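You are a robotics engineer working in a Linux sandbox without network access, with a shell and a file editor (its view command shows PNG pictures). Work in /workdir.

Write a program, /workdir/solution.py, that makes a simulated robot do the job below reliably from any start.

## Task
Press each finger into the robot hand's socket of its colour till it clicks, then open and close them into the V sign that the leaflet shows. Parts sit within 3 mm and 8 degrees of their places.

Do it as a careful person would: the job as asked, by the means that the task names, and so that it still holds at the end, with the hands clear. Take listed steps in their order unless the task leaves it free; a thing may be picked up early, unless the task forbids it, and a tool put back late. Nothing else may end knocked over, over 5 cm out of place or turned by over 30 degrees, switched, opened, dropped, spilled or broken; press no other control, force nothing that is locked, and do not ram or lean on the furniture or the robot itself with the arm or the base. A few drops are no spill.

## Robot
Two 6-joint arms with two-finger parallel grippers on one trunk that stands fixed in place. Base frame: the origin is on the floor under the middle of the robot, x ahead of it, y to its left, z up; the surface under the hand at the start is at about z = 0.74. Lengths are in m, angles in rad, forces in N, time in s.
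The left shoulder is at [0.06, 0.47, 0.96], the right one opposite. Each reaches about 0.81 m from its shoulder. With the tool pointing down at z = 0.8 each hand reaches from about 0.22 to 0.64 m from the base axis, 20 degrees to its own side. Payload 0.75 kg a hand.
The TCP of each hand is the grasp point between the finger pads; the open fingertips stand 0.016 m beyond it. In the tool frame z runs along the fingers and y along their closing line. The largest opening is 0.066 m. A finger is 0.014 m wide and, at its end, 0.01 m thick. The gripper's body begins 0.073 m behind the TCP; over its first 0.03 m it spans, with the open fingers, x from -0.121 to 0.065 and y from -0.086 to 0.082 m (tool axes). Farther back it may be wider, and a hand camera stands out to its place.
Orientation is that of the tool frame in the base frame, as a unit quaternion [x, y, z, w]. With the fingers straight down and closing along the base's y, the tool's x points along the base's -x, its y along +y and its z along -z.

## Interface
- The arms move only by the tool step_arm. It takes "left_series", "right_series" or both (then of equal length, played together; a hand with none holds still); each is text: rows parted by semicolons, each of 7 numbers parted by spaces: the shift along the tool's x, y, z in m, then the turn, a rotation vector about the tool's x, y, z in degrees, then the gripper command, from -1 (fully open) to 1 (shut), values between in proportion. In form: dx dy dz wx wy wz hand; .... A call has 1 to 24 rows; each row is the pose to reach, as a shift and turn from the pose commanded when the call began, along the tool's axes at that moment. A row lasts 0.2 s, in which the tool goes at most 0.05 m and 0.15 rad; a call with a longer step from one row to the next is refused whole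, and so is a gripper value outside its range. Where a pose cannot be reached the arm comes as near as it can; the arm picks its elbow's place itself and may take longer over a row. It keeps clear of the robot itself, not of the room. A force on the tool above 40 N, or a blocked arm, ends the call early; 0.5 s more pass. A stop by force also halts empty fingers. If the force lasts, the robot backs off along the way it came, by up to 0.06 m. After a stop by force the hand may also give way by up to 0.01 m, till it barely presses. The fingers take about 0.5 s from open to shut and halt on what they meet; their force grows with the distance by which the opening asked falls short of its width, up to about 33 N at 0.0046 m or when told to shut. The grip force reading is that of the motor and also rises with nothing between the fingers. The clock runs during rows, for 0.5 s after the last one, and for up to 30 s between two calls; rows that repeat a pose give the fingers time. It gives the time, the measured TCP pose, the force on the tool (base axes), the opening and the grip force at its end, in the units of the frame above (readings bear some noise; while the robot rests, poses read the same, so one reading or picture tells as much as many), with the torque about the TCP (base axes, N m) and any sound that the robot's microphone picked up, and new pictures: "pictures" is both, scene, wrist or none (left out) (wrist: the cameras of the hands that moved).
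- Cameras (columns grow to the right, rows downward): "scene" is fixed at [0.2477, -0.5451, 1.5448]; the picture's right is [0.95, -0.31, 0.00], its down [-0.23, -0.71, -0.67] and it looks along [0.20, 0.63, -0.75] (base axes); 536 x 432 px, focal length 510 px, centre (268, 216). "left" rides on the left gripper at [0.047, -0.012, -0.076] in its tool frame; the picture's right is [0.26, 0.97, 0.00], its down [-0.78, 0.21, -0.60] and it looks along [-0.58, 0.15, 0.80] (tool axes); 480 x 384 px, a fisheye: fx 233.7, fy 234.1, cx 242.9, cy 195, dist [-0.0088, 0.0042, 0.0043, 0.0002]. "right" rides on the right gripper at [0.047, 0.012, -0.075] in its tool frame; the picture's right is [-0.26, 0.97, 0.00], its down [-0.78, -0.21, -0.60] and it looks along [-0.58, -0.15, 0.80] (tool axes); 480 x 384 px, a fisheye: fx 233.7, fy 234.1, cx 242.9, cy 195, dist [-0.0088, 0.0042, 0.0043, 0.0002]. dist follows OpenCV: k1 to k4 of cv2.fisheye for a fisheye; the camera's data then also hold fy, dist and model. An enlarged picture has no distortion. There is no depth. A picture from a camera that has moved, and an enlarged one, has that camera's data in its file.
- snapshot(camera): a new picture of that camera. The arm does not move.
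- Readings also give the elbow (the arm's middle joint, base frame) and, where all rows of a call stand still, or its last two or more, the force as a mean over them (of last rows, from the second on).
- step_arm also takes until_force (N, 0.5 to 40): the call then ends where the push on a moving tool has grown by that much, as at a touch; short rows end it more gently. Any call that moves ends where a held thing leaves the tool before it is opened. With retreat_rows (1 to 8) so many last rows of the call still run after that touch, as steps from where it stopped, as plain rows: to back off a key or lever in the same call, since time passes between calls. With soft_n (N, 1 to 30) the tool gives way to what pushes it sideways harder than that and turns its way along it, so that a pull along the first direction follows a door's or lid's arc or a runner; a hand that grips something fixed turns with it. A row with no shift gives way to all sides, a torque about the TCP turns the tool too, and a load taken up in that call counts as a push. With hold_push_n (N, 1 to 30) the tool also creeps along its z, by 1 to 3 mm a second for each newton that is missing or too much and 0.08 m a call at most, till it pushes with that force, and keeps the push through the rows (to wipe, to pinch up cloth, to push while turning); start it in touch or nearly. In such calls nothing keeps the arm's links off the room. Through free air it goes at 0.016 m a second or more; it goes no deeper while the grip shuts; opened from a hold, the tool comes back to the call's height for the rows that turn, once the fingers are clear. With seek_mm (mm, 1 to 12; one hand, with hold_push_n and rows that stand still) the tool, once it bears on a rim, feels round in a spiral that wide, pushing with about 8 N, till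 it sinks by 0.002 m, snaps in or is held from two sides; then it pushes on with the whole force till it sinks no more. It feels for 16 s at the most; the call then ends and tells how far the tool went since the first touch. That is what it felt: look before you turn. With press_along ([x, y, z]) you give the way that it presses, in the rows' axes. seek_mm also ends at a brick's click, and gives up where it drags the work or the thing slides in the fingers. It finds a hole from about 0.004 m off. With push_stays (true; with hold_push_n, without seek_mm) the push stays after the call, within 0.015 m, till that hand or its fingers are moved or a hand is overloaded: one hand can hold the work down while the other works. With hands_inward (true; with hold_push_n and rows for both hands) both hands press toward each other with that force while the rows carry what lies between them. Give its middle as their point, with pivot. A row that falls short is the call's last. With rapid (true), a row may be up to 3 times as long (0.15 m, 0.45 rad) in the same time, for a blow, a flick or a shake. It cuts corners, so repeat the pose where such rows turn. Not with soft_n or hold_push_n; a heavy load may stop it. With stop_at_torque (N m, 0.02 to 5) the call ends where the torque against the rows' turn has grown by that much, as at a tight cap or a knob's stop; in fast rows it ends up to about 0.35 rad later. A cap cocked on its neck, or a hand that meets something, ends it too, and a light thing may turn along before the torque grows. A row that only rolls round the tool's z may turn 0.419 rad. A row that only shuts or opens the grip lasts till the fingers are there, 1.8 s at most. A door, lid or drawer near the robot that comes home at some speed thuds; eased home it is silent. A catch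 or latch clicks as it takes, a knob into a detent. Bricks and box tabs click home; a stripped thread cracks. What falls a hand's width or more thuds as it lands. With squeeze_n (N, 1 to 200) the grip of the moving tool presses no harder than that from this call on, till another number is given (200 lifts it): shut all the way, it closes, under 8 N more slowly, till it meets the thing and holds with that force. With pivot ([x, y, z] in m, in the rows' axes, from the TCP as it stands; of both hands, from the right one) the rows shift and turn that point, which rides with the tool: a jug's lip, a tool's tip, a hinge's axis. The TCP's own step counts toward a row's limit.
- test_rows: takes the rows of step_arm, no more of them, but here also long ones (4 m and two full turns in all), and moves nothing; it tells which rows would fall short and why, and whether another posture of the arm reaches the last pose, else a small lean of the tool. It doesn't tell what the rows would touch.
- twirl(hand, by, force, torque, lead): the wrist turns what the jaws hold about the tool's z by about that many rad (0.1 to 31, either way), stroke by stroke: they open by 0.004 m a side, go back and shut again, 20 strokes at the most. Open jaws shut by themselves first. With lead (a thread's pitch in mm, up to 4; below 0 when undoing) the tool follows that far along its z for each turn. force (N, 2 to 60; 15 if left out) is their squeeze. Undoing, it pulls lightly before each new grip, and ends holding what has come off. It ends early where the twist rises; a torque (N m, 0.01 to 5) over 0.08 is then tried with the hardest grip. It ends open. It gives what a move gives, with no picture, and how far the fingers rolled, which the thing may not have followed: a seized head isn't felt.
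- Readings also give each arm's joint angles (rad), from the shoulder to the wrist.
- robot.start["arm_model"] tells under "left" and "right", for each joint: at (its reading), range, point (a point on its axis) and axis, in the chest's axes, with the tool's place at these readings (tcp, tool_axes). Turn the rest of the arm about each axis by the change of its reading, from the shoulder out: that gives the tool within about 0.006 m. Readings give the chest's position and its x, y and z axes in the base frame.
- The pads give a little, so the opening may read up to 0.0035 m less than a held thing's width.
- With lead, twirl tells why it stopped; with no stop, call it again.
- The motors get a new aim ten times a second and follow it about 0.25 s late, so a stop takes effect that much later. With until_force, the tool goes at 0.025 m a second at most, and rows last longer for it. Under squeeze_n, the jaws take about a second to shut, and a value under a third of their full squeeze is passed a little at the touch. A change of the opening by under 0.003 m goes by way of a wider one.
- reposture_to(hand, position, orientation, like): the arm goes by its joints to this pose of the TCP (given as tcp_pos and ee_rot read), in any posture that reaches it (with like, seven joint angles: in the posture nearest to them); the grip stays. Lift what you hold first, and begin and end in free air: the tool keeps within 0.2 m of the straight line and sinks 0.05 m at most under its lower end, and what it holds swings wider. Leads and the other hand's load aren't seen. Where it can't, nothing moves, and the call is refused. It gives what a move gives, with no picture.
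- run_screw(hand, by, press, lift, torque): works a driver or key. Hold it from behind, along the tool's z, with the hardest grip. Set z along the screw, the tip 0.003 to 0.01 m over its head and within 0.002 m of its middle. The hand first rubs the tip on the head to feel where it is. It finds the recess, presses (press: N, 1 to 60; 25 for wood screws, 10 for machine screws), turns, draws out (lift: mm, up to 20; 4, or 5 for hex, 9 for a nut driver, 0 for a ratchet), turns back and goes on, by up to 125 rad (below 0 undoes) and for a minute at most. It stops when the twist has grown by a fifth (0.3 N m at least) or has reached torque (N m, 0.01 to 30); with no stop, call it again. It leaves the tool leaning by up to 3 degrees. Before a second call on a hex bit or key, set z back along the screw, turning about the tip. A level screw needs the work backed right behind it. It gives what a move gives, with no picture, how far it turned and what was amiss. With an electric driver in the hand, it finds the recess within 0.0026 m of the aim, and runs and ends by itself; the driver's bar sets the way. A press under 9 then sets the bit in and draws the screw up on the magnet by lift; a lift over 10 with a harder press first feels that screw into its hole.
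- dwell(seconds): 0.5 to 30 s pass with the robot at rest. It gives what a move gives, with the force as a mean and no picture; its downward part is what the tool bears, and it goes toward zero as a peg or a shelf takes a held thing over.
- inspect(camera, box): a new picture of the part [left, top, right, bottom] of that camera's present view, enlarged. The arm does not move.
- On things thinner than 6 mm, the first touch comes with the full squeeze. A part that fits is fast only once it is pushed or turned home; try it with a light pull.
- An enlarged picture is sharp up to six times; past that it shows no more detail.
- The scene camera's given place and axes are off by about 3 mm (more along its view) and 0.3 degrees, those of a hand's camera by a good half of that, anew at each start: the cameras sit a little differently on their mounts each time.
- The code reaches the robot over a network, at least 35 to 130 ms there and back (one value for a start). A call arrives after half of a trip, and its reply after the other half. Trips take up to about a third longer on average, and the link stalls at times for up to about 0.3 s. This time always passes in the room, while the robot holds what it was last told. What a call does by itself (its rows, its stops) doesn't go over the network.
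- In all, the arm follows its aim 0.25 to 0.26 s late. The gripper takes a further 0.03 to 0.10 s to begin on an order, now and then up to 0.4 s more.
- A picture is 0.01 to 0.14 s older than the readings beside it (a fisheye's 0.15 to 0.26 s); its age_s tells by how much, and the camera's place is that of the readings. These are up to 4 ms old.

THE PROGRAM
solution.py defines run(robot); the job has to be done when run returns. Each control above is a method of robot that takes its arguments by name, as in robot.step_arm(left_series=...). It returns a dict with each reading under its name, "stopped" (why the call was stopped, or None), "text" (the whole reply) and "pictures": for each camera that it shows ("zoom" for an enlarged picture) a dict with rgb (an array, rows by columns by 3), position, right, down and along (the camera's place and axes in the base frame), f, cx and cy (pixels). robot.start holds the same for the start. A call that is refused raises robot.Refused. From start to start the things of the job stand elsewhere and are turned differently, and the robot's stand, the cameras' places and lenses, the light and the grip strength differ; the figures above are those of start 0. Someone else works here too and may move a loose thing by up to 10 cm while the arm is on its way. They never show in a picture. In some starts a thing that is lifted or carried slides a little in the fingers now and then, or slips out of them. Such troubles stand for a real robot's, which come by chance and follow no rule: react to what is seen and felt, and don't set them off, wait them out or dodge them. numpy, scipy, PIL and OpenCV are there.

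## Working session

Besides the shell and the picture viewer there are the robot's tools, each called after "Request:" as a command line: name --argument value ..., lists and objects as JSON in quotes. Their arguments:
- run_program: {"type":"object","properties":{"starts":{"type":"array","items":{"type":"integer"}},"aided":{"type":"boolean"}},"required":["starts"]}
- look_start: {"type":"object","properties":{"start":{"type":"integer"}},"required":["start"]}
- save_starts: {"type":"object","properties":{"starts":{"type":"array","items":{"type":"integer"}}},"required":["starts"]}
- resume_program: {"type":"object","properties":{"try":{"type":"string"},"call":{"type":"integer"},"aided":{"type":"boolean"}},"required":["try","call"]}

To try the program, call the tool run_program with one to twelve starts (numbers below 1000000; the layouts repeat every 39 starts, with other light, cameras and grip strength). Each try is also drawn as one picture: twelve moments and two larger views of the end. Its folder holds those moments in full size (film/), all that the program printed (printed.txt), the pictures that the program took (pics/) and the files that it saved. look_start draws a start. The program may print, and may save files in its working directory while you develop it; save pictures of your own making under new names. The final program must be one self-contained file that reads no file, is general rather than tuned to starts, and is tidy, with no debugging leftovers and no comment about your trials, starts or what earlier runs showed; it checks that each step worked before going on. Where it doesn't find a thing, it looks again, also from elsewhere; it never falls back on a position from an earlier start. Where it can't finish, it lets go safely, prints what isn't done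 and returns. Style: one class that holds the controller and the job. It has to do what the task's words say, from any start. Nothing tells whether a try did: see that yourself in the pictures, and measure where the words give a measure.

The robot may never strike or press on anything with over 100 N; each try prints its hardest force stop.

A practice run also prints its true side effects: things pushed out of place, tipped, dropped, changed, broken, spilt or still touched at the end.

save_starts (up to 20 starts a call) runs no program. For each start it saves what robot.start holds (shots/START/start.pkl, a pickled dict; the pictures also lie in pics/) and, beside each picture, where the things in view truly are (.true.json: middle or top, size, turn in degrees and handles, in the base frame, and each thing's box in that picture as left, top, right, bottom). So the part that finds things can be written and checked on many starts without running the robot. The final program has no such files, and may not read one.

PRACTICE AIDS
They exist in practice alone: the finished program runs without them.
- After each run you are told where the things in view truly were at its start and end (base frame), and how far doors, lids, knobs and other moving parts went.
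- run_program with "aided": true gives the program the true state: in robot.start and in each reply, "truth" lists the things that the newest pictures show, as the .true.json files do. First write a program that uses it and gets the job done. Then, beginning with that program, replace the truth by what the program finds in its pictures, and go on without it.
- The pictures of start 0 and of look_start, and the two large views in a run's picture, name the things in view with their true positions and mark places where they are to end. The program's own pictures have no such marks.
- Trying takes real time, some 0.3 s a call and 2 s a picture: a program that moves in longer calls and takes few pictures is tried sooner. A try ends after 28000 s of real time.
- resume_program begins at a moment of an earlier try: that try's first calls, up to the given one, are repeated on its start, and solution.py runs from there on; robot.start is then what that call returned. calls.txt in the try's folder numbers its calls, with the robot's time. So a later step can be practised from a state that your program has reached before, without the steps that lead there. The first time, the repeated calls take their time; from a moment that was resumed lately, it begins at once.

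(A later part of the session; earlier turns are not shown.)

```bash
cd /workdir; cat src/p_plan.py src/p_plan2.py
```

```text
    # ------------------------------------------------------------ what is where

    def reading(self, side):
        return pose(Rotation.from_quat(self.now[side + "_ee_rot"]).as_rotvec(), self.now[side + "_tcp_pos"])

    def joints(self, side):
        """An arm's joint angles: those of its motors and the errors learned so far."""
        return posture(self.arms[side], self.reading(side)) + self.belief[BELIEF[side]]

    def tool(self, side):
        return links(self.arms[side], self.joints(side))[-1]

    def upright(self, name, belief):
        x, y, turn = belief[BELIEF[name]]
        return pose(Z * turn, (x, y, TABLE + STANDS[name].height))

    def believe(self, name, T, millimetres, degrees):
        """Takes a stand's place afresh, with how far that may be off."""
        part = BELIEF[name]
        self.belief[part] = *T[:2, 3], heading(T) * DEG
        self.doubt[part], self.doubt[:, part] = 0, 0
        self.doubt[part, part] = np.diag([millimetres * MM, millimetres * MM, degrees * DEG]) ** 2
        self.frames[name] = self.upright(name, self.belief)

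    def learn(self, side, name, focus):
        """A Kalman step on the arm's joint errors and a stand's place, from where the arm's camera has just seen it."""
        def surprise(belief):
            expected = inv(links(arm, motors + belief[BELIEF[side]])[-1]) @ self.upright(name, belief)
            return np.r_[carry(seen, point) - carry(expected, point), turn_of(seen @ inv(expected))]

        arm, motors = self.arms[side], posture(self.arms[side], self.reading(side))
        seen, point = inv(self.tool(side)) @ self.frames[name], carry(inv(self.frames[name]), focus)
        part, belief, noise = BELIEF[name], self.belief, np.diag([2.5 * MM] * 3 + [0.8 * DEG] * 3) ** 2
        self.doubt[part, part] += np.diag([0.7 * MM, 0.7 * MM, 0.3 * DEG]) ** 2
        for _ in range(4):
            H = np.array([surprise(belief) - surprise(belief + d) for d in 1e-5 * np.eye(18)]).T * 1e5
            news, weigh = surprise(belief) + H @ (belief - self.belief), np.linalg.inv(H @ self.doubt @ H.T + noise)
            if news @ weigh @ news > 25:
                self.doubt[part, part] += np.diag([10 * MM, 10 * MM, 4 * DEG]) ** 2
            else:
                belief = self.belief + self.doubt @ H.T @ weigh @ news
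        if belief is not self.belief:
            self.belief, self.doubt = belief, self.doubt - self.doubt @ H.T @ weigh @ H @ self.doubt
        self.level()
        self.frames[name] = self.tool(side) @ seen

    def frame(self, name):
        """The pose of a stand, the table or an arm's tool, as the latest look has corrected it."""
        return self.frames[name] @ self.tool(name) if name in SIDES else self.frames[name]

    def place_of(self, name):
        return self.frame(self.fingers[name].on) @ self.fingers[name].T

    def offset(self, name):
        """A finger's pose relative to its seat."""
        return inv(self.frames["hand"] @ FINGERS[name].socket) @ self.place_of(name)

    def assign(self, name, on, T):
        """Notes what now bears a finger, and its pose there."""
        self.fingers[name] = SimpleNamespace(on=on, T=T, bends=self.fingers[name].bends)

    def notice(self, reply):
        """Takes in what a reply tells of the held fingers: a click into a socket, or empty jaws."""
        for name in filter(None, map(self.load, SIDES)):
            if "heard: snap" in reply["text"] and np.linalg.norm(self.offset(name)[:3, 3]) < 20 * MM:
                self.clicked.add(name)
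            if self.now[self.fingers[name].on + "_grip_width"] < 10 * MM and name not in self.clicked:
                self.assign(name, "nowhere", self.place_of(name))
                raise Setback("the %s finger slipped out" % name)
        return reply

    def fence_in(self):
        """Keeps the arms off the robot's base, the table, what lies beside the work and the leaflets behind it."""
        corners = np.array(list(itertools.product((-1, 1), (-1, 1), (0,))))
        self.ground += [carry(self.frames["hand"], corners * [0.07, 0.062, 0]),
                        carry(self.frames["holder"], corners * [0.115, 0.025, 0] + [0, 0.008, 0])]
        xy = np.vstack(self.ground) / MM
        right, left = xy[:, 1].min() - 70, max(xy[:, 1].max() + 70, 130)
        leaflet = moved(shift(xy[:, 0].max() * MM + 0.01, 0, TABLE) @ spin(Y, 17), boxes((0, 300, -900, 900, 0, 300)))
        self.room = np.concatenate([leaflet, moved(shift(z=TABLE), boxes(
            (-300, 185, -900, 900, 0, 102), (230, 900, left, 900, 0, 80), (230, 900, -900, right, 0, 90),
            (0, 900, -900, 900, -100, 0)))])

    def level(self):
        """Drops the corrections of the latest looks, which hold only near the pose that they were taken from."""
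        self.frames.update({name: self.upright(name, self.belief) for name in STANDS})
        self.frames.update({name: np.eye(4) for name in ("table", *SIDES)})

    def load(self, side):
        """The finger that an arm holds, or None."""
        return next((name for name, f in self.fingers.items() if f.on == side), None)

    def carried(self, side):
        """Boxes of a gripper and the finger that it holds, in its tool's frame."""
        name = self.load(side)
        load = finger_boxes(name, self.fingers[name].T, self.fingers[name].bends) if name else []
        return np.concatenate([gripper_boxes(HELD if load else self.opening[side]), *load])

    def arm_room(self, side, gap):
        return moved(self.frames[side], arm_boxes(self.arms[side], self.joints(side), self.carried(side)), gap)

    def obstacles(self, without=None, near=(), gap=8):
        """Boxes of all that stands on the table. Things get a gap in mm, unless a camera has them near."""
        groups = [self.room] + [moved(self.frames[name], stand.boxes, gap * (name not in near)) for name, stand in STANDS.items()]
        for name, f in self.fingers.items():
            if name != without and f.on not in SIDES:
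                groups.append(moved(self.frame(f.on), np.concatenate(finger_boxes(name, f.T, f.bends)), gap * (f.on not in near)))
        return np.concatenate(groups)

    # ------------------------------------------------------------ planning

    def effort(self, side, poses):
        """The arm's strain over runs of tool poses (... x steps x 4 x 4), and more near postures that brought trouble."""
        joints = posture(self.arms[side], np.asarray(poses))
        jumps = np.abs(np.diff(joints, axis=-2)).max((-1, -2), initial=0) > 1.2
        cost = strain(self.arms[side], joints) + sum(
            3 * np.exp(-((joints - shunned) ** 2).sum(-1) / 0.35 ** 2) for arm, shunned in self.shunned if arm == side)
        return np.where(jumps, np.inf, cost.max(-1))

    def tightness(self, side, stages, obstacles):
        """A cost for how close the arm comes to obstacles in stages of (tool pose, boxes on the tool)."""
        arm, gap = self.arms[side], 20 * MM
        for T, carried in stages:
            gap = clearance(arm_boxes(arm, posture(arm, T), carried), obstacles, gap)
            if gap < 1.5 * MM:
                return np.inf
        return 6 * MM / gap - 0.3

    def blindness(self, side, T, opening, points, focus):
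        """A cost for how little of these points, and most of those near the focus, an arm's camera would see."""
        mount, weight = self.mounts[side], 1 / (1 + ((points - focus) ** 2).sum(1) / 0.05 ** 2)
        seen = weight @ in_view(self.lenses[side], T @ mount, points, jaws(T, opening)) / weight.sum()
        return max(0.5 / seen - 0.8, 0) if seen > 0.15 else np.inf

    def vantage(self, side, points, blockers, preference, distance=0.18, gap=15):
        """A tool pose in open space from which an arm's camera sees most of the points, or None.

        preference(rays) gives a cost for the directions in which it may look at them.
        """
        def judge(option):
            spare = clearance(arm_boxes(self.arms[side], posture(self.arms[side], option.T), self.carried(side)), obstacles)
            if spare < ROOMY:
                return np.inf
            seen = in_view(self.lenses[side], option.T @ self.mounts[side], points, blockers + jaws(option.T, WIDE), 11 * MM).mean()
            return 4 * (1 - seen) + 20 * (0.04 - spare) if seen > 0.5 else np.inf

        obstacles = np.concatenate([self.obstacles(gap=gap), self.arm_room(OTHER[side], 25)])
        sights = np.array([carry(self.mounts[side], (distance + more) * unit(Z - 0.2 * Y)) for more in (0, 0.06, 0.13)])
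        poses = np.repeat(WATCH_TURNS[:, None], len(sights), 1)
        poses[..., :3, 3] = points.mean(0) - np.einsum("nij,kj->nki", WATCH_TURNS[:, :3, :3], sights)
        poses = poses.reshape(-1, 4, 4)
        rays = points.mean(0) - (poses @ self.mounts[side])[:, :3, 3]
        cost = self.effort(side, poses[:, None]) + np.linalg.norm(rays, axis=1) / 0.15 + preference(unit(rays))
        best = cheapest([SimpleNamespace(T=T, cost=c) for T, c in zip(poses, cost)], judge, leeway=0.2)
        return best[0].T if best else None

    def rate(self, side, choices, stages, obstacles):
        """The grips with which an arm gets through stages(grip), a list of (tool pose, opening), best first."""
        options = [SimpleNamespace(side=side, grip=grip, stages=stages(grip)) for grip in choices]
        for option in options:
            option.cost = option.grip.cost / 2 + self.effort(side, [T for T, _ in option.stages])
        return cheapest(options, lambda o: self.tightness(side, [(T, gripper_boxes(w)) for T, w in o.stages], obstacles), 200)

    def picks(self, name, side, choices):
        """Ways to take a finger from where it is."""
        def stages(grip):
            T = self.place_of(name) @ grip.T
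            return [*[(B, OPEN) for B in backed(T, 0, 26)], *[(shift(z=up) @ T, HELD) for up in (0, 0.026)]]

        return self.rate(side, choices, stages, self.obstacles(name, near=[self.fingers[name].on]))

    def places(self, name, side, choices):
        """Ways to set a finger into its socket."""
        def stages(grip):
            T = self.frames["hand"] @ FINGERS[name].socket @ grip.T
            return [*[(B, OPEN) for B in backed(T, 0, 24)], *[(shift(z=up) @ T, HELD) for up in (0, 0.02, 0.04)]]

        options = self.rate(side, choices, stages, self.obstacles(name, near=["hand"]))
        points, seat = carry(self.frames["hand"], HAND.point[::25]), (self.frames["hand"] @ FINGERS[name].socket)[:3, 3]
        for option in options:
            option.total += 0.5 * (1 + option.stages[0][0][2, 2]) + self.blindness(side, *option.stages[-2], points, seat)
        return sorted((o for o in options if np.isfinite(o.total)), key=lambda o: o.total)

    def meeting(self, give, take):
        """Where a finger can pass from one arm's grip to the other's, or None."""
        def judge(option):
            A, B = [arm_boxes(self.arms[o.side], posture(self.arms[o.side], option.T @ o.grip.T), gripper_boxes(OPEN))
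                    for o in (give, take)]
            if min(clearance(A[-2:], B), clearance(A, B[-2:])) < 0.02:
                return np.inf
            return sum(self.tightness(o.side, [(T, gripper_boxes(OPEN)) for T in backed(option.T @ o.grip.T, 0, 70)], obstacles)
                       for o in (give, take))

        obstacles, places = self.obstacles(gap=35), MEETINGS @ inv(take.grip.T)
        cost = sum(self.effort(o.side, np.stack(backed(places @ o.grip.T, 0, 70), 1)) for o in (give, take))
        cost += np.linalg.norm(MEETINGS[:, :3, 3] - [0.38, 0, 0.98], axis=1) / 0.3
        best = cheapest([SimpleNamespace(T=places[i], cost=cost[i]) for i in np.argsort(cost)[:200]], judge)
        return best[0] if best else None

    def route(self, name, limit=np.inf):
        """The cheapest chain of grips that takes a finger into its socket, passing it from arm to arm as needed."""
        def judge(pair):
            cost = squeeze_between(pair.start.grip.T, pair.next.grip.T)
            pair.meeting = self.meeting(pair.start, pair.next) if np.isfinite(cost) else None
            return cost + max(pair.meeting.total - 1, 0) if pair.meeting else np.inf

        f = self.fingers[name]
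        choices = grips(name, tuple(f.bends.round()))
        if f.on in SIDES:
            starts = [SimpleNamespace(side=f.on, grip=SimpleNamespace(T=inv(f.T), cost=0), total=0.0)]
        else:
            firsts = grips(name, tuple(f.bends.round()), 4) if f.on == "table" else choices
            starts = [start for side in SIDES for start in self.picks(name, side, firsts)]
        plans = [SimpleNamespace(start=start, next=None, total=start.total + place.total)
                 for start in starts for place in self.places(name, start.side, [start.grip])]
        ends = []
        for passes in (1, 2, 3):
            limit = min([limit] + [plan.total for plan in plans])
            if limit < PASS * passes + 2 or not starts:
                break
            if passes == 1:
                ends = [place for side in SIDES for place in self.places(name, side, choices)]
            else:
                ends = [SimpleNamespace(side=side, grip=grip, total=grip.cost / 2 + PASS + best.total, next=best.end)
                        for side in SIDES for grip in choices if grip.tilt % 30 == 0
                        for best in cheapest([SimpleNamespace(end=end, cost=end.total) for end in ends if end.side != side],
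                                             lambda o: squeeze_between(grip.T, o.end.grip.T))]
            pairs = [SimpleNamespace(start=start, next=end, cost=start.total + PASS + end.total)
                     for start in starts for end in ends if start.side != end.side]
            plans += cheapest([pair for pair in pairs if pair.cost < limit], judge)
        return min(plans, key=lambda plan: plan.total, default=None)

    def stroke_plan(self, name, limit=np.inf):
        """The best next stroke on a seated finger, with the arm to make it."""
        hand, bends = self.frames["hand"], self.fingers[name].bends
        obstacles, points = self.obstacles(name, near=["hand"]), carry(hand, HAND.point[::25])
        others = np.vstack([carry(T, thing.point[::70]) for thing, T in self.shown(
            {"hand": hand}, {other: f for other, f in self.fingers.items() if f.on == "hand" and other != name})])

        def judge(option):
            family, poses = option.family, option.poses
            carried = gripper_boxes(option.opening)
            for k, (T, parts) in enumerate(zip(poses, family.parts)):
                touching = 1 < k < 6
                if clearance(moved(T, carried), np.concatenate(parts), 3 * MM) < (-3 if touching and family.away else 2) * MM:
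                    return np.inf
                if touching and not family.away and clearance(
                        moved(T, gripper_boxes(HELD)), np.concatenate(parts[:family.part]), 3 * MM) < 1.5 * MM:
                    return np.inf
            cost = self.tightness(option.side, [(T, carried) for T in poses], obstacles)
            if np.isfinite(cost):
                cost += self.blindness(option.side, poses[0], option.opening, points, poses[2][:3, 3])
                cost += self.blindness(option.side, poses[5], min(option.opening, WIDE if family.away else HELD), family.points, poses[5][:3, 3])
            return cost

        options = []
        for family in strokes(name, bends):
            path = np.linspace(bends, family.goal, 4)
            poses = hand @ np.stack([*stand_off(family, bends)[::-1], *map(family.at, path), *stand_off(family, family.goal)], 1)
            family.parts = [finger_boxes(name, hand @ FINGERS[name].socket, path[k]) for k in (0, 0, 0, 1, 2, 3, 3, 3)]
            family.points = np.vstack([carry(T, part.point[::20]) for part, T in zip(
                FINGERS[name].bodies, segments(name, hand @ FINGERS[name].socket, family.goal))][1:])
            for side in SIDES:
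                cost = family.cost + self.effort(side, poses)
                for opening in set(family.opening):
                    able = np.flatnonzero((cost < limit) & (family.opening == opening))
                    for k in (5, 2):
                        able = able[unpierced(poses[able, k], gripper_boxes(opening), others)]
                    options += [SimpleNamespace(side=side, family=family, index=i, poses=poses[i], opening=opening, cost=cost[i])
                                for i in able]
        return next(iter(cheapest(options, judge, leeway=0.8)), None)

    def hold_for(self, start, end):
        """The best way to hold the hand's palm and slide it from one place to another, or None."""
        def stages(grip):
            return [(T, AJAR) for T in backed(self.frames["hand"] @ grip.T, 0, 40)]

        here, options = self.frames["hand"], {}
        way = np.array([between(start, end, t) for t in np.linspace(0, 1, 9)])
        for side in SIDES:
            choices = [grip for grip in palm_grips(all(f.on != "hand" for f in self.fingers.values()))
                       if not self.load(side) and np.isfinite(self.effort(side, way @ grip.T))]
            for self.frames["hand"] in way[::4]:
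                for option in self.rate(side, choices, stages, self.obstacles(near=["hand"])):
                    options.setdefault((side, id(option.grip)), []).append(option)
        self.frames["hand"] = here
        return min((max(found, key=lambda o: o.total) for found in options.values() if len(found) == 3),
                   key=lambda o: o.total, default=None)

    def slides(self, place):
        """Where the hand is let go on its way to a place, once for each grip that this takes, and a cost."""
        best = [], np.inf
        for count in (1, 2, 3):
            if count < best[1]:
                stops = [between(self.frames["hand"], place, k / count) for k in range(count + 1)]
                holds = [self.hold_for(*leg) for leg in zip(stops, stops[1:])]
                cost = sum(0.6 + hold.total / 3 if hold else np.inf for hold in holds)
                best = (stops[1:], cost) if cost < best[1] else best
        return best

    def other_places(self):
        """Places to which the hand has a free way, each with a cost: close by, or ahead of the robot and facing it."""
        here, rack = self.frames["hand"], moved(self.frames["holder"], HOLDER_BOXES, 15)
        ways = [np.zeros(3)] + [36 * MM * unit(way * [1, 1, 0]) for way in (HANDY - here[:3, 3], (here - self.frames["holder"])[:3, 3])]
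        places = [(2.5, shift(*way) @ here @ spin(Z, turn)) for way in ways for turn in (0, -24, 24) if turn or way.any()]
        places += [(2 + cost, shift(*HANDY + [x, y, 0]) @ spin(Z, turn)) for turn, cost in HANDY_TURNS.items()
                   for x in (-0.03, 0.03) for y in (-0.06, 0, 0.06, 0.12)]
        in_the_way = np.concatenate([self.room[:-1], rack, *(
            group for name, f in self.fingers.items() if f.on == "table" for group in finger_boxes(name, self.place_of(name), f.bends))])
        least = min(clearance(moved(here, HAND_BOXES), in_the_way), 0) - MM
        return sorted(((cost + np.dot(apart(here, T), (5, 0.3)) - 15 * (clearance(moved(T, HAND_BOXES), rack, 0.07) - 0.07), T)
                       for cost, T in places
                       if all(clearance(moved(between(here, T, t), HAND_BOXES), in_the_way) > least for t in np.linspace(0, 1, 9))),
                      key=lambda place: place[0])

    def rehearsal(self, order):
        """What is left of the job with this order of fingers: (planner, usual cost, finger, all fingers' states before)."""
        fingers, steps = dict(self.fingers), []
        for name in order:
            if name not in self.clicked:
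                steps.append((self.route, 6.5, name, fingers))
                fingers = {**fingers, name: SimpleNamespace(on="hand", T=FINGERS[name].socket, bends=fingers[name].bends)}
        for name in SIGN:
            while name in order and np.abs(fingers[name].bends - SIGN[name]).max() > LIMIT:
                steps.append((self.stroke_plan, 3, name, fingers))
                bends = strokes(name, fingers[name].bends)[0].goal
                fingers = {**fingers, name: SimpleNamespace(on="hand", T=FINGERS[name].socket, bends=bends)}
        return steps

    def foresee(self):
        """The moves of the hand and the order of the fingers with which the arms get through the job most easily."""
        def excess(steps, total, known):
            def key(step):
                return step[2], *((f.on, *f.bends) for f in step[3].values())

            for step in sorted(steps, key=lambda step: -stumbles.get(key(step), 0)):
                planner, usual, name, self.fingers = step
                if key(step) not in known:
                    plan = planner(name, usual + best.total - cost)
                    known[key(step)] = max(plan.total - usual, 0) if plan else np.inf
                    stumbles[key(step)] = 0.7 * stumbles.get(key(step), 0) + min(known[key(step)], 3)
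                total += known[key(step)]
                if total >= best.total:
                    break
            return total

        here, fingers, stumbles = self.frames["hand"], self.fingers, {}
        orders = [sorted((name for name in order if fingers[name].on != "nowhere"), key=lambda name: fingers[name].on not in SIDES)
                  for order in ORDERS]
        rehearsals, places = [self.rehearsal(order) for order in orders], [(0, here)] + self.other_places()
        for ceiling in EASY, HOPELESS:
            best = SimpleNamespace(total=ceiling, stops=[], order=orders[0])
            for cost, place in places:
                if cost + 2.5 > best.total:
                    break
                stops, trouble = self.slides(place) if cost else ([], 0)
                self.frames["hand"], cost, known = place, cost + trouble, {}
                for order, steps in zip(orders, rehearsals):
                    total = excess(steps, cost, known) if cost + 1.5 < best.total else np.inf
                    if total < best.total:
                        best = SimpleNamespace(total=total, stops=stops, order=order)
                        log('   better %.1f cost %.1f slides %d'%(total,cost,len(stops)), place[:2,3].round(2), round(heading(place)), order[0],order[3], ' '.join('%s %.1f'%(k[0][:2],v) for k,v in known.items() if v>0.2))
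                self.frames["hand"], self.fingers = here, fingers
            if best.total < ceiling:
                break
        return best
```

```bash
cd /workdir; cat src/q_moves.py src/r_look.py src/r_survey.py
```

```text
    # ------------------------------------------------------------ moving

    def send(self, side, aims, **options):
        """Sends an arm's motors through these joint aims, one a row."""
        arm, grip = self.arms[side], np.clip(1 - 2 * self.opening[side] / WIDE, -1, 1)
        aimed = {s: self.joints(s) + self.lead[s] for s in SIDES}
        first, *poses = [links(arm, aim - self.belief[BELIEF[side]])[-1] for aim in (aimed[side], *aims)]
        rows = [(*D[:3, 3], *turn_of(D) / DEG, grip) for D in inv(first) @ np.array(poses)]
        series = "; ".join(" ".join("%.5f" % value for value in row) for row in rows)
        self.now, self.busy = self.robot.step_arm(**{side + "_series": series}, **options), side
        short = self.now["stopped"] or "out of reach" in self.now["text"]
        aimed[side] = self.joints(side) if short else aims[-1]
        self.lead = {s: aimed[s] - self.joints(s) for s in SIDES}
        self.notice(self.now)
        if short:
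            raise Setback("the %s arm %s" % (side, "met something" if self.now["stopped"] else "fell short"))

    def follow(self, side, path, **options):
        """Takes an arm along a path of joint angles, with its aim ahead by what friction and sag hold back."""
        arm = self.arms[side]
        for i in range(0, len(path), 20):
            at, aims = self.joints(side), []
            lead = self.lead[side] = np.clip(self.lead[side], *dead_band(arm, at))
            for joints in path[i:i + 20]:
                lead, at = np.clip(lead + 8 * (joints - at), *dead_band(arm, joints)), joints
                aims.append(joints + lead)
            self.send(side, aims + aims[-1:], **options)
            self.lead[side] = lead

    def go(self, side, poses, step=12 * MM, tolerance=None, **options):
        """Moves the tool in straight lines through these poses, and tries again till it is within a tolerance of the last."""
        for _ in range(4 if tolerance else 1):
            path = [between(A, B, t) for A, B in zip([self.tool(side), *poses], poses)
                    for n in [1 + int(max(np.array(apart(A, B)) / (step, 4 * step)))] for t in np.arange(1, n + 1) / n]
            joints = posture(self.arms[side], np.array([self.tool(side), *path]))
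            if np.abs(np.diff(joints, axis=0)).max() > 0.6 or np.isinf(strain(self.arms[side], joints[-1], spare=0)):
                raise Setback("the %s arm can't reach" % side)
            self.follow(side, joints[1:], **options)
            poses = poses[-1:]
            if tolerance and apart(self.tool(side), poses[0])[0] < tolerance:
                break

    def jaws_to(self, side, opening, squeeze=200):
        self.opening[side] = opening
        self.send(side, [self.joints(side) + self.lead[side]] * 2, squeeze_n=squeeze)

    def way_out(self, side, T, carried, obstacles):
        """Tool poses that lead from T to open space, mostly backward and up."""
        def gap(P):
            joints = posture(arm, P)
            return clearance(arm_boxes(arm, joints, carried), obstacles) if np.isfinite(strain(arm, joints, 0.06)) else -np.inf

        arm, way = self.arms[side], []
        back = -T[:3, 2]
        moves = [10 * MM * unit(ahead + aside) for ahead in (back, Z) for aside in (0, X, -X, Y, -Y, Z)] + [-10 * MM * X]
        while gap(T) < ROOMY and len(way) < 16:
            T = max((shift(*move) @ T for move in moves), key=lambda P: gap(P) + 0.15 * (P - T)[:3, 3] @ (back + Z))
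            way.append(T)
        return way

    def travel(self, side, T):
        """Takes an arm through open space to a pose, on a short way that keeps well clear."""
        def crowding(joints):
            gap = clearance(arm_boxes(arm, joints, carried), obstacles, 0.06)
            return 3 * (1 - gap / 0.06) ** 2 if gap > least and links(arm, joints)[-1][0, 3] > nearest else np.inf

        arm, carried = self.arms[side], self.carried(side)
        obstacles = np.concatenate([self.obstacles(), self.arm_room(OTHER[side], 20)])
        poses = np.array([self.tool(side), T])
        ends = posture(arm, poses)
        least = min(ROOMY, *(clearance(arm_boxes(arm, end, carried), obstacles) for end in ends)) - 4 * MM
        for nearest in min(0.32, *poses[:, 0, 3]) - np.array([0.01, 0.04, 0.08]):
            stops = list(ends)
            for size in np.linspace(0.02, 0.3, 600):
                shares = self.chance.choice([0, 1, self.chance.random()]) + size * self.chance.normal(0, 0.5, 6)
                aside = size * (self.chance.normal(0, 0.5, 3) + Z * self.chance.random())
                joints = posture(arm, shift(*aside) @ links(arm, ends[0] + shares * (ends[1] - ends[0]))[-1])
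                if np.isfinite(strain(arm, joints, 0.06)) and np.isfinite(crowding(joints)):
                    stops.append(joints)
            path = best_way(np.array(stops), crowding)
            if path is not None:
                return self.follow(side, path)
        self.shunned.append((side, ends[1]))
        raise Setback("no free way for the %s arm" % side)

    def withdraw(self, side):
        """Takes an arm from close to things out into open space."""
        obstacles = np.concatenate([self.obstacles(gap=0), self.arm_room(OTHER[side], 0)])
        way = self.way_out(side, self.tool(side), self.carried(side), obstacles)
        if way:
            self.go(side, way, 20 * MM)

    def park(self, side):
        if apart(self.tool(side), PARKED[side])[0] > 0.03:
            self.travel(side, PARKED[side])

    # ------------------------------------------------------------ looking

    def close_up(self, side, focus, radius=0.09):
        """An enlarged picture from an arm's camera of what lies within a radius of a point."""
        lens = self.lenses[side]
        point = carry(inv(self.frame(side) @ self.mounts[side]), focus)
        half = np.clip(radius * lens["f"] / np.linalg.norm(point), 45, 1400 * radius)
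        middle = np.clip(project(lens, point), half, np.array(lens["rgb"].shape[1::-1]) - half)
        box = [float(round(value)) for value in (*(middle - half), *(middle + half))]
        return {**self.notice(self.robot.inspect(camera=side, box=box))["pictures"]["zoom"], "eye": side}

    def overview(self, side):
        """All that an arm's camera now sees, and that camera's pose."""
        return {**self.robot.snapshot(camera=side)["pictures"][side], "eye": side}, self.frame(side) @ self.mounts[side]

    def shown(self, frames, fingers):
        """(body, pose) pairs of the stands among these frames, and of these fingers."""
        pairs = [(STANDS[name].body, T) for name, T in frames.items() if name in STANDS]
        for name, f in fingers.items():
            pairs += zip(FINGERS[name].bodies, segments(name, frames[f.on] @ f.T, f.bends))
        return pairs

    def arm_shapes(self, side, tool):
        """(body, pose) pairs of an arm whose tool is seen at this pose, jaws first."""
        shoulder, elbow = links(self.arms[side], self.joints(side))[:2]
        return jaws(tool, self.now[side + "_grip_width"]) + [(WRIST, tool), (LINK, shoulder), (LINK, elbow)]

    def match(self, pictures, focus, loose, search=False):
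        """Fits the loose frames and fingers to the pictures, turning them about the focus.

        loose tells for each how far it may be off: in degrees, in mm and, for a finger, in degrees at its hinges.
        For a finger these may differ from axis to axis of what bears it.
        """
        def state(x):
            frames, fingers = dict(before), dict(inside)
            for name in sorted(loose, key=FINGERS.__contains__):
                turn, slide, bends = np.split(x[slots[name]:][:len(spreads[name])] * spreads[name], [3, 6])
                f = fingers.get(name)
                pivot = carry(inv(before[f.on]), focus) if f else focus
                nudge = pose(turn * DEG, pivot + slide * MM) @ shift(*-pivot)
                if f:
                    fingers[name] = SimpleNamespace(on=f.on, T=nudge @ f.T, bends=f.bends + bends)
                else:
                    frames[name] = nudge @ before[name]
            return frames, fingers

        def build(eye, x):
            frames, fingers = state(x)
            camera = inv(frames[eye] @ self.mounts[eye])
            return [(thing, camera @ T) for thing, T in self.shown({name: frames[name] for name in wanted}, fingers)]

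        def blockers(eye, x):
            frames = state(x)[0]
            things = [pair for side in SIDES for pair in self.arm_shapes(side, frames[side])[:2 if side == eye else None]]
            things += self.shown({side: frames[side] for side in SIDES}, held)
            return [(thing, inv(frames[eye] @ self.mounts[eye]) @ T) for thing, T in things]

        before = {name: self.frame(name) for name in self.frames}
        inside = {name: f for name, f in self.fingers.items() if name in loose or f.on in loose}
        held = {name: f for name, f in self.fingers.items() if name not in inside and f.on in SIDES}
        wanted = [name for name in before if name in loose or any(f.on == name for f in inside.values())]
        spreads = {name: np.concatenate([np.ones(3) * turn, np.ones(3) * slide, *(np.resize(b, len(inside[name].bends)) for b in bend)])
                   for name, (turn, slide, *bend) in loose.items()}
        slots = dict(zip(spreads, np.cumsum([0, *map(len, spreads.values())])))
        views = [SimpleNamespace(picture=picture, size=sum(map(len, spreads.values())), build=functools.partial(build, picture["eye"]),
                                 blockers=functools.partial(blockers, picture["eye"])) for picture in pictures]
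        result = fit(views, search)
        result.views, result.spread, (result.frames, result.fingers) = views, np.concatenate([*spreads.values()]), state(result.x)
        owners = np.array([name for name in wanted if name in STANDS] + [name for name in inside for _ in FINGERS[name].bodies])
        owned = {name: owners[result.link] == name for name in set(owners)}
        result.shares = {name: (result.found @ own + 60 * FOUND) / (result.weight @ own + 60) for name, own in owned.items()}
        return result

    def adopt(self, result):
        for name, f in result.fingers.items():
            self.fingers[name] = SimpleNamespace(on=f.on, T=f.T, bends=np.clip(f.bends, 0, 95))
        self.frames.update({name: T @ inv(self.tool(name)) if name in SIDES else T for name, T in result.frames.items()})

    def look(self, eyes, focus, loose, search=False):
        """Corrects the loose frames and fingers by pictures from these cameras; searches wider if they match poorly."""
        pictures = [self.close_up(eye, focus) for eye in eyes]
        result = self.match(pictures, focus, loose, search)
        if result.share < CLEAR:
            wider = self.match(pictures, focus, {name: [2.5 * np.array(s) for s in spread] for name, spread in loose.items()}, True)
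            result = wider if wider.score > 1.08 * result.score else result
        if result.share < FOUND:
            raise Setback("the %s camera doesn't find the %s" % (eyes[0], " and ".join(loose)))
        self.adopt(result)
        return result

    def watch(self, side, points, preference):
        """Takes an empty arm to where it sees these points on the hand. Tells whether there is such a place."""
        other, focus = OTHER[side], points.mean(0)
        blockers = self.shown({name: self.frame(name) for name in self.frames}, self.fingers) + self.arm_shapes(other, self.frame(other))
        self.jaws_to(side, WIDE)
        T = self.vantage(side, points, blockers, preference)
        if T is None:
            return False
        self.travel(side, T)
        try:
            self.look([side], focus, {side: (3, 10), "hand": (0, 0)}, search=True)
        except Setback:
            return False
        return True

    # ------------------------------------------------------------ finding things

    def middle(self, name):
        return carry(self.frames[name], -Z * STANDS[name].height / 2)

    def recognise(self, side, name, anew=False):
        """Takes a close look at a stand, which may be turned half round from what is believed. Tells whether it is there."""
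        T, focus, results = self.frames[name], self.middle(name), []
        picture = self.close_up(side, focus, 0.135)
        for turn in (0, 180):
            self.frames[name] = T @ spin(Z, turn)
            results.append(self.match([picture], focus, {name: (4, 12)}, True))
        best = max(results, key=lambda result: result.score)
        if best.share > SURE:
            if anew or best is results[1]:
                self.believe(name, best.frames[name], 40, 10)
            self.adopt(best)
            self.learn(side, name, focus)
        self.level()
        return best.share > SURE

    def spot_stand(self, side, name):
        """Searches all that an arm's camera now sees for a stand. Tells whether it is there."""
        (picture, camera), height = self.overview(side), STANDS[name].height
        things = self.shown({name: np.eye(4)}, {finger: f for finger, f in self.fingers.items() if f.on == name})
        spots = np.array(list(itertools.product(np.arange(0.25, 0.7, 0.1), np.arange(-0.4, 0.41, 0.1), [TABLE + height])))
        places = [shift(*spot) @ spin(Z, turn) for spot in spots[in_view(picture, camera, spots - Z * height / 2, [])]
                  for turn in range(0, 360, 15)]
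        for self.frames[name] in sweep(picture, camera, things, places, 25, 10 * MM):
            result = self.match([picture], self.middle(name), {name: (4, 10)}, True)
            self.frames[name] = result.frames[name]
            if result.share > 0.5 and result.score > 10 and self.recognise(side, name, anew=True):
                return True
        self.level()
        return False

    def spot_finger(self, side, name):
        """Searches all that an arm's camera now sees for a finger that lies on the table. Tells whether it is there."""
        lost, (picture, camera) = self.fingers[name], self.overview(side)
        things, rests = list(zip(FINGERS[name].bodies, segments(name, np.eye(4), lost.bends))), resting(name, lost.bends)
        for patch in sorted(patches(picture, camera, FINGERS[name].tone), key=lambda patch: np.linalg.norm(patch - lost.T[:3, 3]))[:4]:
            picture, results = self.close_up(side, patch, 0.13), []
            places = [shift(*patch[:2], TABLE) @ spin(Z, turn) @ rest for rest in rests for turn in range(0, 360, 8)]
            for T in sweep(picture, camera, things, places, 6, 2 * MM):
                self.assign(name, "table", T)
                results.append(self.match([picture], patch, {name: (5, 3, 10)}, True))
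            best = max(results, key=lambda result: result.score)
            if best.share > SURE and best.score > 10:
                self.adopt(best)
                f = self.fingers[name]
                f.T = shift(z=max(TABLE - finger_points(name, f.T, f.bends)[:, 2].min(), 0)) @ f.T
                return True
        self.fingers[name] = lost
        return False

    def search(self, name, spot, last_seen):
        """Tries spot from where the nearer arm is, then from one lookout after another. Tells which arm succeeded, or None."""
        sides = SIDES if last_seen[1, 3] > 0 else SIDES[::-1]
        if spot(sides[0], name):
            return sides[0]
        for side in sides:
            mirror = np.diag([1, 1 if side == "left" else -1, 1, 1])
            self.park(OTHER[side])
            for lookout in LOOKOUTS:
                self.travel(side, mirror @ lookout @ mirror)
                if spot(side, name):
                    return side
        return None

    def locate(self, name):
        side = self.search(name, self.spot_stand, self.frames[name])
        if side is None:
            raise Setback("the %s is nowhere to be seen" % name)
        return side

    def revisit(self, side, name):
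        """Takes an arm to a good view of a stand. Tells whether it is still there."""
        self.park(OTHER[side])
        points = carry(self.frames[name], STANDS[name].body.point[::40])
        T = self.vantage(side, points, [], lambda rays: 3 * np.abs(rays[:, 2] + 0.75), 0.28, 45)
        if T is not None:
            self.travel(side, T)
        return T is not None and self.recognise(side, name)

    def find(self, name):
        """Makes sure of a stand's place, and searches for it if it has gone. Tells which arm is left looking at it."""
        side = SIDES[int(self.frames[name][1, 3] < 0)]
        side = OTHER[side] if self.load(side) else side
        if not self.revisit(side, name):
            side = self.locate(name)
            self.fence_in()
        return side

    def take_stock(self, stand):
        """Finds a stand, and checks which of the loose fingers are on it."""
        side = self.find(stand)
        for name, f in self.fingers.items():
            if name not in self.clicked and f.on in (stand, "nowhere"):
                last_seen = self.place_of(name) if f.on == stand else f.T
                if f.on != stand:
                    self.assign(name, stand, FINGERS[name].socket if stand == "hand" else FINGERS[name].slot)
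                focus = self.place_of(name)[:3, 3]
                result = self.match([self.close_up(side, focus, 0.135)], focus, {stand: (2, 5), name: (1.5, (0.5, 0.5, 2), 3)}, True)
                if result.shares[name] > (0.3 if f.on == stand else SURE):
                    self.adopt(result)
                else:
                    self.assign(name, "nowhere", last_seen)
        self.level()

    def survey(self):
        """Finds both stands and lets each arm see both, which also shows how far its joints read wrong."""
        for side in SIDES:
            self.jaws_to(side, WIDE)
        for name in STANDS:
            self.locate(name)
        self.fence_in()
        self.revisit("left", "holder")
        self.revisit("right", "hand")
```

```bash
cd /workdir; cat src/s_fetch.py src/t_pose.py src/u_run.py; cat solution.py
```

```text
    # ------------------------------------------------------------ from the holder into the hand

    def come_near(self, side, anchor, poses, focus):
        """Brings the tool from afar to the last of these poses and corrects their anchor frame on the way.

        The poses and the focus, which the camera is to watch, are given in the anchor's frame.
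        """
        obstacles = np.concatenate([self.obstacles(), self.arm_room(OTHER[side], 0)])
        base = self.frame(anchor)
        way = [inv(base) @ T for T in self.way_out(side, base @ poses[0], self.carried(side), obstacles)[::-1]] + poses
        self.travel(side, base @ way[0])
        self.look([side], carry(base, focus), {anchor: (3, 7)}, search=True)
        if anchor in STANDS:
            self.learn(side, anchor, carry(base, focus))
        for leg in way[:-len(poses)], poses:
            if leg:
                self.go(side, [self.frame(anchor) @ T for T in leg])
                self.look([side], carry(self.frame(anchor), focus), {anchor: (1, 2)})

    def home_in(self, side, target, focus, loose, tolerance):
        """Moves to target() and looks again, till the tool is within a tolerance of what the picture then asks for."""
        for _ in range(4):
            self.go(side, [target()], 6 * MM, tolerance)
            self.look([side], focus, loose)
            if apart(self.tool(side), target())[0] < 1.5 * tolerance:
                return

    def take(self, name, side, grip):
        """Closes an arm's jaws on a finger."""
        anchor = self.fingers[name].on
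        self.jaws_to(side, OPEN)
        T = self.fingers[name].T @ grip.T
        self.come_near(side, anchor, backed(T, 26), T[:3, 3])
        focus, loose = carry(self.frame(anchor), T[:3, 3]), {anchor: (1, 2), name: (2, 0.7, 3)}
        self.look([side], focus, loose)
        for back in (18, 0):
            self.home_in(side, lambda: backed(self.place_of(name) @ grip.T, back)[0], focus, loose, 1.0 * MM)
        self.jaws_to(side, SHUT)
        if not 14 * MM < self.now[side + "_grip_width"] < 20 * MM:
            raise Setback("the grip on the %s finger failed" % name)
        self.assign(name, side, inv(self.tool(side)) @ self.place_of(name))

    def check_hold(self, name):
        side = self.fingers[name].on
        self.look([side], self.tool(side)[:3, 3], {name: SLIPPED}, search=True)

    def let_go(self, side, opening=OPEN):
        self.jaws_to(side, opening)
        self.go(side, backed(self.tool(side), 26))
        self.withdraw(side)
        self.level()

    def pick(self, name, option):
        side = option.side
        self.park(OTHER[side])
        self.take(name, side, option.grip)
        self.go(side, [shift(z=26 * MM) @ self.tool(side)], 6 * MM)
        self.withdraw(side)
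        self.level()
        self.check_hold(name)

    def pass_on(self, name, plan):
        giver, taker = plan.start.side, plan.next.side
        self.park(taker)
        self.travel(giver, plan.meeting.T @ plan.start.grip.T)
        self.check_hold(name)
        self.take(name, taker, plan.next.grip)
        self.let_go(giver)
        self.check_hold(name)

    def set_in(self, name):
        """Lowers a held finger into its socket and presses it home, with the other arm's camera watching from the side."""
        def above(height):
            return self.frames["hand"] @ socket @ shift(z=height * MM) @ inv(self.fingers[name].T)

        def look():
            self.look(eyes, focus, loose)
            *aside, height = carry(self.offset(name), -14 * MM * Z) / MM
            return np.hypot(*aside), height + 14

        side, socket = self.fingers[name].on, FINGERS[name].socket
        self.park(OTHER[side])
        self.come_near(side, "hand", [inv(self.frames["hand"]) @ above(40)], socket[:3, 3])
        seat = self.frames["hand"] @ socket
        eyes, focus, loose = [side], carry(seat, 10 * MM * Z), {"hand": (1, 2), name: GRIPPED}
        self.check_hold(name)
        look()
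        self.go(side, [above(28)], 3 * MM)
        look()
        gap = carry(seat, np.array(list(itertools.product((-4, 4), (-4, 4), (0, 7, 14, 21)))) * MM)
        if self.watch(OTHER[side], gap, lambda rays: 2 * (1 - np.abs(rays @ seat[:3, 0]))):
            eyes, loose = [side, OTHER[side]], {**loose, OTHER[side]: (0.5, 1.5)}
        heights = []
        for _ in range(16):
            aside, height = look()
            heights.append(height)
            if height < 7 or name in self.clicked:
                return self.press(name, look)
            if len(heights) > 2 and np.ptp(heights[-3:]) < 1.5 and height < 15:
                break
            if height > 19:
                height = max(height - 10, (height + 14) / 2)
            elif height > 13 and aside > 1.2:
                height = height - 1 if height > 16 else 21
            else:
                height = max(height - 6, 4)
            self.go(side, [above(height)], 3 * MM, 1.2 * MM if height > 15 else None)
        raise Setback("the %s finger doesn't go into its socket" % name)

    def press(self, name, look):
        """Presses a held finger down its socket till it clicks."""
        side, arm = self.fingers[name].on, self.arms[self.fingers[name].on]
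        for _ in range(11):
            if name in self.clicked or self.now[side + "_force"][2] > 24:
                break
            aim = links(arm, self.joints(side) + self.lead[side])[-1]
            self.send(side, [posture(arm, shift(*-down * MM * self.frames["hand"][:3, 2]) @ aim) for down in (1.5, 3, 3)])
        look()
        if name not in self.clicked:
            raise Setback("the %s finger didn't click" % name)

    def release(self, name):
        """Leaves a held finger in its socket."""
        side = self.fingers[name].on
        self.send(side, [self.joints(side) + np.mean(dead_band(self.arms[side], self.joints(side)), 0)] * 2)
        self.assign(name, "hand", FINGERS[name].socket)
        self.let_go(side)

    def put_down(self, name):
        """Lays a held finger as flat as it can on a free part of the table."""
        side, options = self.fingers[name].on, []
        carried, middle = self.carried(side), finger_points(name, self.fingers[name].T, self.fingers[name].bends).mean(0)
        for turn in PUSH_TURNS[::3]:
            group = moved(turn, carried)
            depth = np.max((np.abs(group[:, 2, :3]) * group[:, 3, :3]).sum(1) + group[:, 3, 3] - group[:, 2, 3])
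            poses = np.array([shift(x, y, TABLE + depth + 3 * MM) @ turn for x in (0.27, 0.33, 0.4, 0.47) for y in np.arange(-0.3, 0.31, 0.06)])
            costs = self.effort(side, np.stack([poses, shift(z=0.07) @ poses], 1)) + (carry(turn, middle)[2] + depth) / (5 * MM)
            options += [SimpleNamespace(T=T, cost=cost) for T, cost in zip(poses, costs)]
        obstacles = self.obstacles(gap=15)
        for best in cheapest(options, lambda o: self.tightness(side, [(shift(z=up) @ o.T, carried) for up in (0, 0.07)], obstacles)):
            self.park(OTHER[side])
            self.travel(side, shift(z=0.07) @ best.T)
            self.go(side, [best.T], 6 * MM)
            self.assign(name, "table", self.place_of(name))
            self.let_go(side)

    def fetch(self, name):
        """Takes a finger from wherever it is into its socket."""
        for _ in range(6):
            plan = self.route(name)
            if plan is None:
                break
            if self.fingers[name].on not in SIDES:
                self.pick(name, plan.start)
            elif plan.next:
                self.pass_on(name, plan)
            else:
                self.set_in(name)
                return self.release(name)
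        raise NoWay("no way to set the %s finger in" % name)

    # ------------------------------------------------------------ making the sign

    def stroke(self, name, plan):
        """Makes a stroke on a seated finger, in short steps with a look after each."""
        def look():
            self.look([side], self.tool(side)[:3, 3], loose)
            return self.fingers[name].bends

        def clear_of(angles):
            return [self.frames["hand"] @ T[i] for T in stand_off(family, angles)]

        side, family, i, loose = plan.side, plan.family, plan.index, {"hand": (1, 2), name: SEATED}
        self.park(OTHER[side])
        self.jaws_to(side, plan.opening)
        bends = self.fingers[name].bends
        self.come_near(side, "hand", [stand_off(family, bends)[1][i]], family.at(bends)[i][:3, 3])
        self.go(side, [between(*clear_of(look()), 0.5)])
        look()
        self.home_in(side, lambda: clear_of(self.fingers[name].bends)[0], self.tool(side)[:3, 3], loose, 1.0 * MM)
        aim = bends = self.fingers[name].bends
        if not family.away:
            self.jaws_to(side, SHUT, squeeze=20 if family.firm[i] else 4)
        left = abs(family.levers @ (family.goal - bends))
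        change, lost, wound = (family.goal - bends) / left, 0.0, 0.0
        loose[name] = (0, 0, np.where(np.arange(len(bends)) < family.part, 5, 0.3))
        while left > 0.8 * MM and lost < 8 * MM and np.abs(family.goal - bends)[family.levers > 0].max() > 3:
            step, hand = np.clip(0.55 * (left - wound) + 0.5 * MM, MM, 9 * MM), self.frames["hand"]
            if family.firm[i] or step < 5 * MM:
                aim, hand = bends, self.tool(side) @ inv(family.at(bends)[i])
            self.go(side, [hand @ family.at(aim + share * step * change)[i] for share in (1 / 3, 2 / 3, 1)], 4 * MM)
            aim, self.fingers[name].bends = aim + step * change, np.clip(bends + step * change, 0, 95)
            bends, before = look(), left
            left = family.levers @ (family.goal - bends) * np.sign(family.levers @ change)
            lag = step - (before - left)
            lost, wound = lost + lag, max(wound / 2 + lag, 0)
            log('      reach %.1f done %.1f of %.1f'%(step*1000,lost*1000,left*1000))
        self.jaws_to(side, plan.opening)
        ends = clear_of(bends)
        self.go(side, [shift(*(self.tool(side) - self.frames["hand"] @ family.at(bends)[i])[:3, 3]) @ T for T in ends], 6 * MM)
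        look()
        self.withdraw(side)
        self.level()

    def amiss(self, name):
        """By how many degrees a finger's worst hinge differs from the sign."""
        return np.abs(self.fingers[name].bends - SIGN[name]).max()

    def pose_finger(self, name):
        for _ in range(10):
            plan = self.stroke_plan(name) if self.amiss(name) > SLACK else None
            if plan is None:
                break
            self.stroke(name, plan)
        if self.amiss(name) > LIMIT:
            raise NoWay("no way to bring the %s finger into the sign" % name)

    def review(self):
        """Measures, from two sides if it can, each seated finger's hinges and how deep it sits."""
        seated = {name: self.fingers[name] for name in FINGERS if name in self.clicked}
        points = np.vstack([carry(T, thing.point[::60]) for thing, T in self.shown({"hand": self.frames["hand"]}, seated)[1:]])
        across = self.frames["hand"][:3, 0]
        for side in SIDES:
            self.park(side)
        eyes = [side for side in SIDES if self.watch(side, points, lambda rays: 4 * np.abs(np.abs(rays @ across) - 0.8))]
        if not eyes:
            raise Setback("no view of the sign")
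        loose = {"hand": (1, 2), **{side: (0.5, 1.5) for side in eyes[1:]}, **{name: (0, (0, 0, 0.5), 3) for name in seated}}
        result = self.look(eyes, points.mean(0), loose)
        for name in seated:
            if result.shares[name] < 0.25 or self.offset(name)[2, 3] > 3 * MM:
                self.clicked.remove(name)
            else:
                self.fingers[name].T = FINGERS[name].socket
        self.level()

    # ------------------------------------------------------------ the whole job

    def move_hand(self, place):
        """Slides the hand by its palm to another place. A grip from above takes some of its weight."""
        here = self.frames["hand"]
        option = self.hold_for(here, place)
        if option is None:
            raise NoWay("no way to hold the hand")
        side, grip = option.side, option.grip
        self.park(OTHER[side])
        self.jaws_to(side, AJAR)
        self.come_near(side, "hand", backed(grip.T, 40), grip.T[:3, 3])
        for back in (30, 0):
            self.home_in(side, lambda: backed(self.frames["hand"] @ grip.T, back)[0], carry(here, grip.T[:3, 3]), {"hand": (1, 2)}, 1.2 * MM)
        self.jaws_to(side, SHUT)
        if not 21 * MM < self.now[side + "_grip_width"] < 30 * MM:
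            raise Setback("the grip on the hand failed")
        here, start = self.upright("hand", self.belief), self.tool(side)
        self.go(side, [shift(z=4 * MM * grip.above) @ start], 2 * MM)
        try:
            self.go(side, [between(here, place, t) @ inv(here) @ start for t in (0.25, 0.5, 0.75, 1)], 5 * MM)
        finally:
            self.believe("hand", self.tool(side) @ inv(start) @ here, 8, 4)
        self.let_go(side, AJAR)
        self.jaws_to(side, WIDE)
        self.find("hand")

    def free(self, side):
        """Takes an arm out of whatever it was doing; it keeps hold only of a loose finger."""
        name, width = self.load(side), self.now[side + "_grip_width"]
        if name in self.clicked:
            self.release(name)
        elif name and np.linalg.norm(self.offset(name)[:3, 3]) < 22 * MM:
            self.go(side, [shift(z=26 * MM) @ self.tool(side)], 6 * MM)
        elif not name and self.opening[side] == SHUT and width > 5 * MM:
            self.let_go(side, OPEN if width < 21 * MM else AJAR)
        self.withdraw(side)

    def regroup(self):
        """Frees both arms and finds out afresh where things are."""
        for side in sorted(SIDES, key=lambda side: side != self.busy):
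            self.free(side)
            if not self.load(side):
                self.jaws_to(side, WIDE)
        self.level()
        for name in STANDS:
            self.take_stock(name)
        for name, f in self.fingers.items():
            if f.on == "table":
                self.assign(name, "nowhere", f.T)
            if self.fingers[name].on == "nowhere":
                self.search(name, self.spot_finger, f.T)

    def undone(self):
        return ["the %s finger isn't %s" % (name, "as the sign shows it" if name in self.clicked else "in its socket")
                for name in FINGERS if name not in self.clicked or self.amiss(name) > LIMIT]

    def work(self):
        """Does what is left of the job. A step is left out only if no place for the hand allows them all."""
        def attempt(step, names):
            for name in names:
                try:
                    step(name)
                except NoWay:
                    if plan.total < HOPELESS:
                        raise

        self.regroup() if self.ground else self.survey()
        plan = self.foresee()
        log('foresee', plan.total, plan.order, [(T[:2,3].round(2), round(heading(T))) for T in plan.stops])
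        for place in plan.stops:
            self.move_hand(place)
        attempt(self.fetch, [name for name in plan.order if name not in self.clicked])
        for _ in range(2):
            attempt(self.pose_finger, [name for name in SIGN if name in self.clicked])
            self.review()
            if max(map(self.amiss, SIGN)) < SLACK + 1:
                break
        if self.undone() and plan.total < HOPELESS:
            raise Setback(self.undone()[0])

    def finish(self, side):
        self.free(side)
        if self.load(side):
            self.put_down(self.load(side))
        self.park(side)

    def tries(self, step, count):
        """Repeats a step till it goes through, so many times at most."""
        for _ in range(count):
            try:
                return step()
            except (Setback, self.robot.Refused, ValueError) as trouble:
                print("Setback:", trouble)
                log('SETBACK', traceback.format_exc(-3))
                self.shunned.append((self.busy, self.joints(self.busy)))

    def run(self):
        self.tries(self.work, 10)
        for side in sorted(SIDES, key=lambda side: side != self.busy):
            self.tries(functools.partial(self.finish, side), 3)
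        print("Not done: " + "; ".join(self.undone()) if self.undone() else "The hand shows the V sign.")


def run(robot):
    Job(robot).run()
import sys; sys.path.insert(0,'/workdir/dev')
from aid import *
def run(robot):
    j=Dev(Spy(robot))
    try: j.run()
    except Exception as e:
        log(traceback.format_exc()); print(repr(e))
    j.dump()
```

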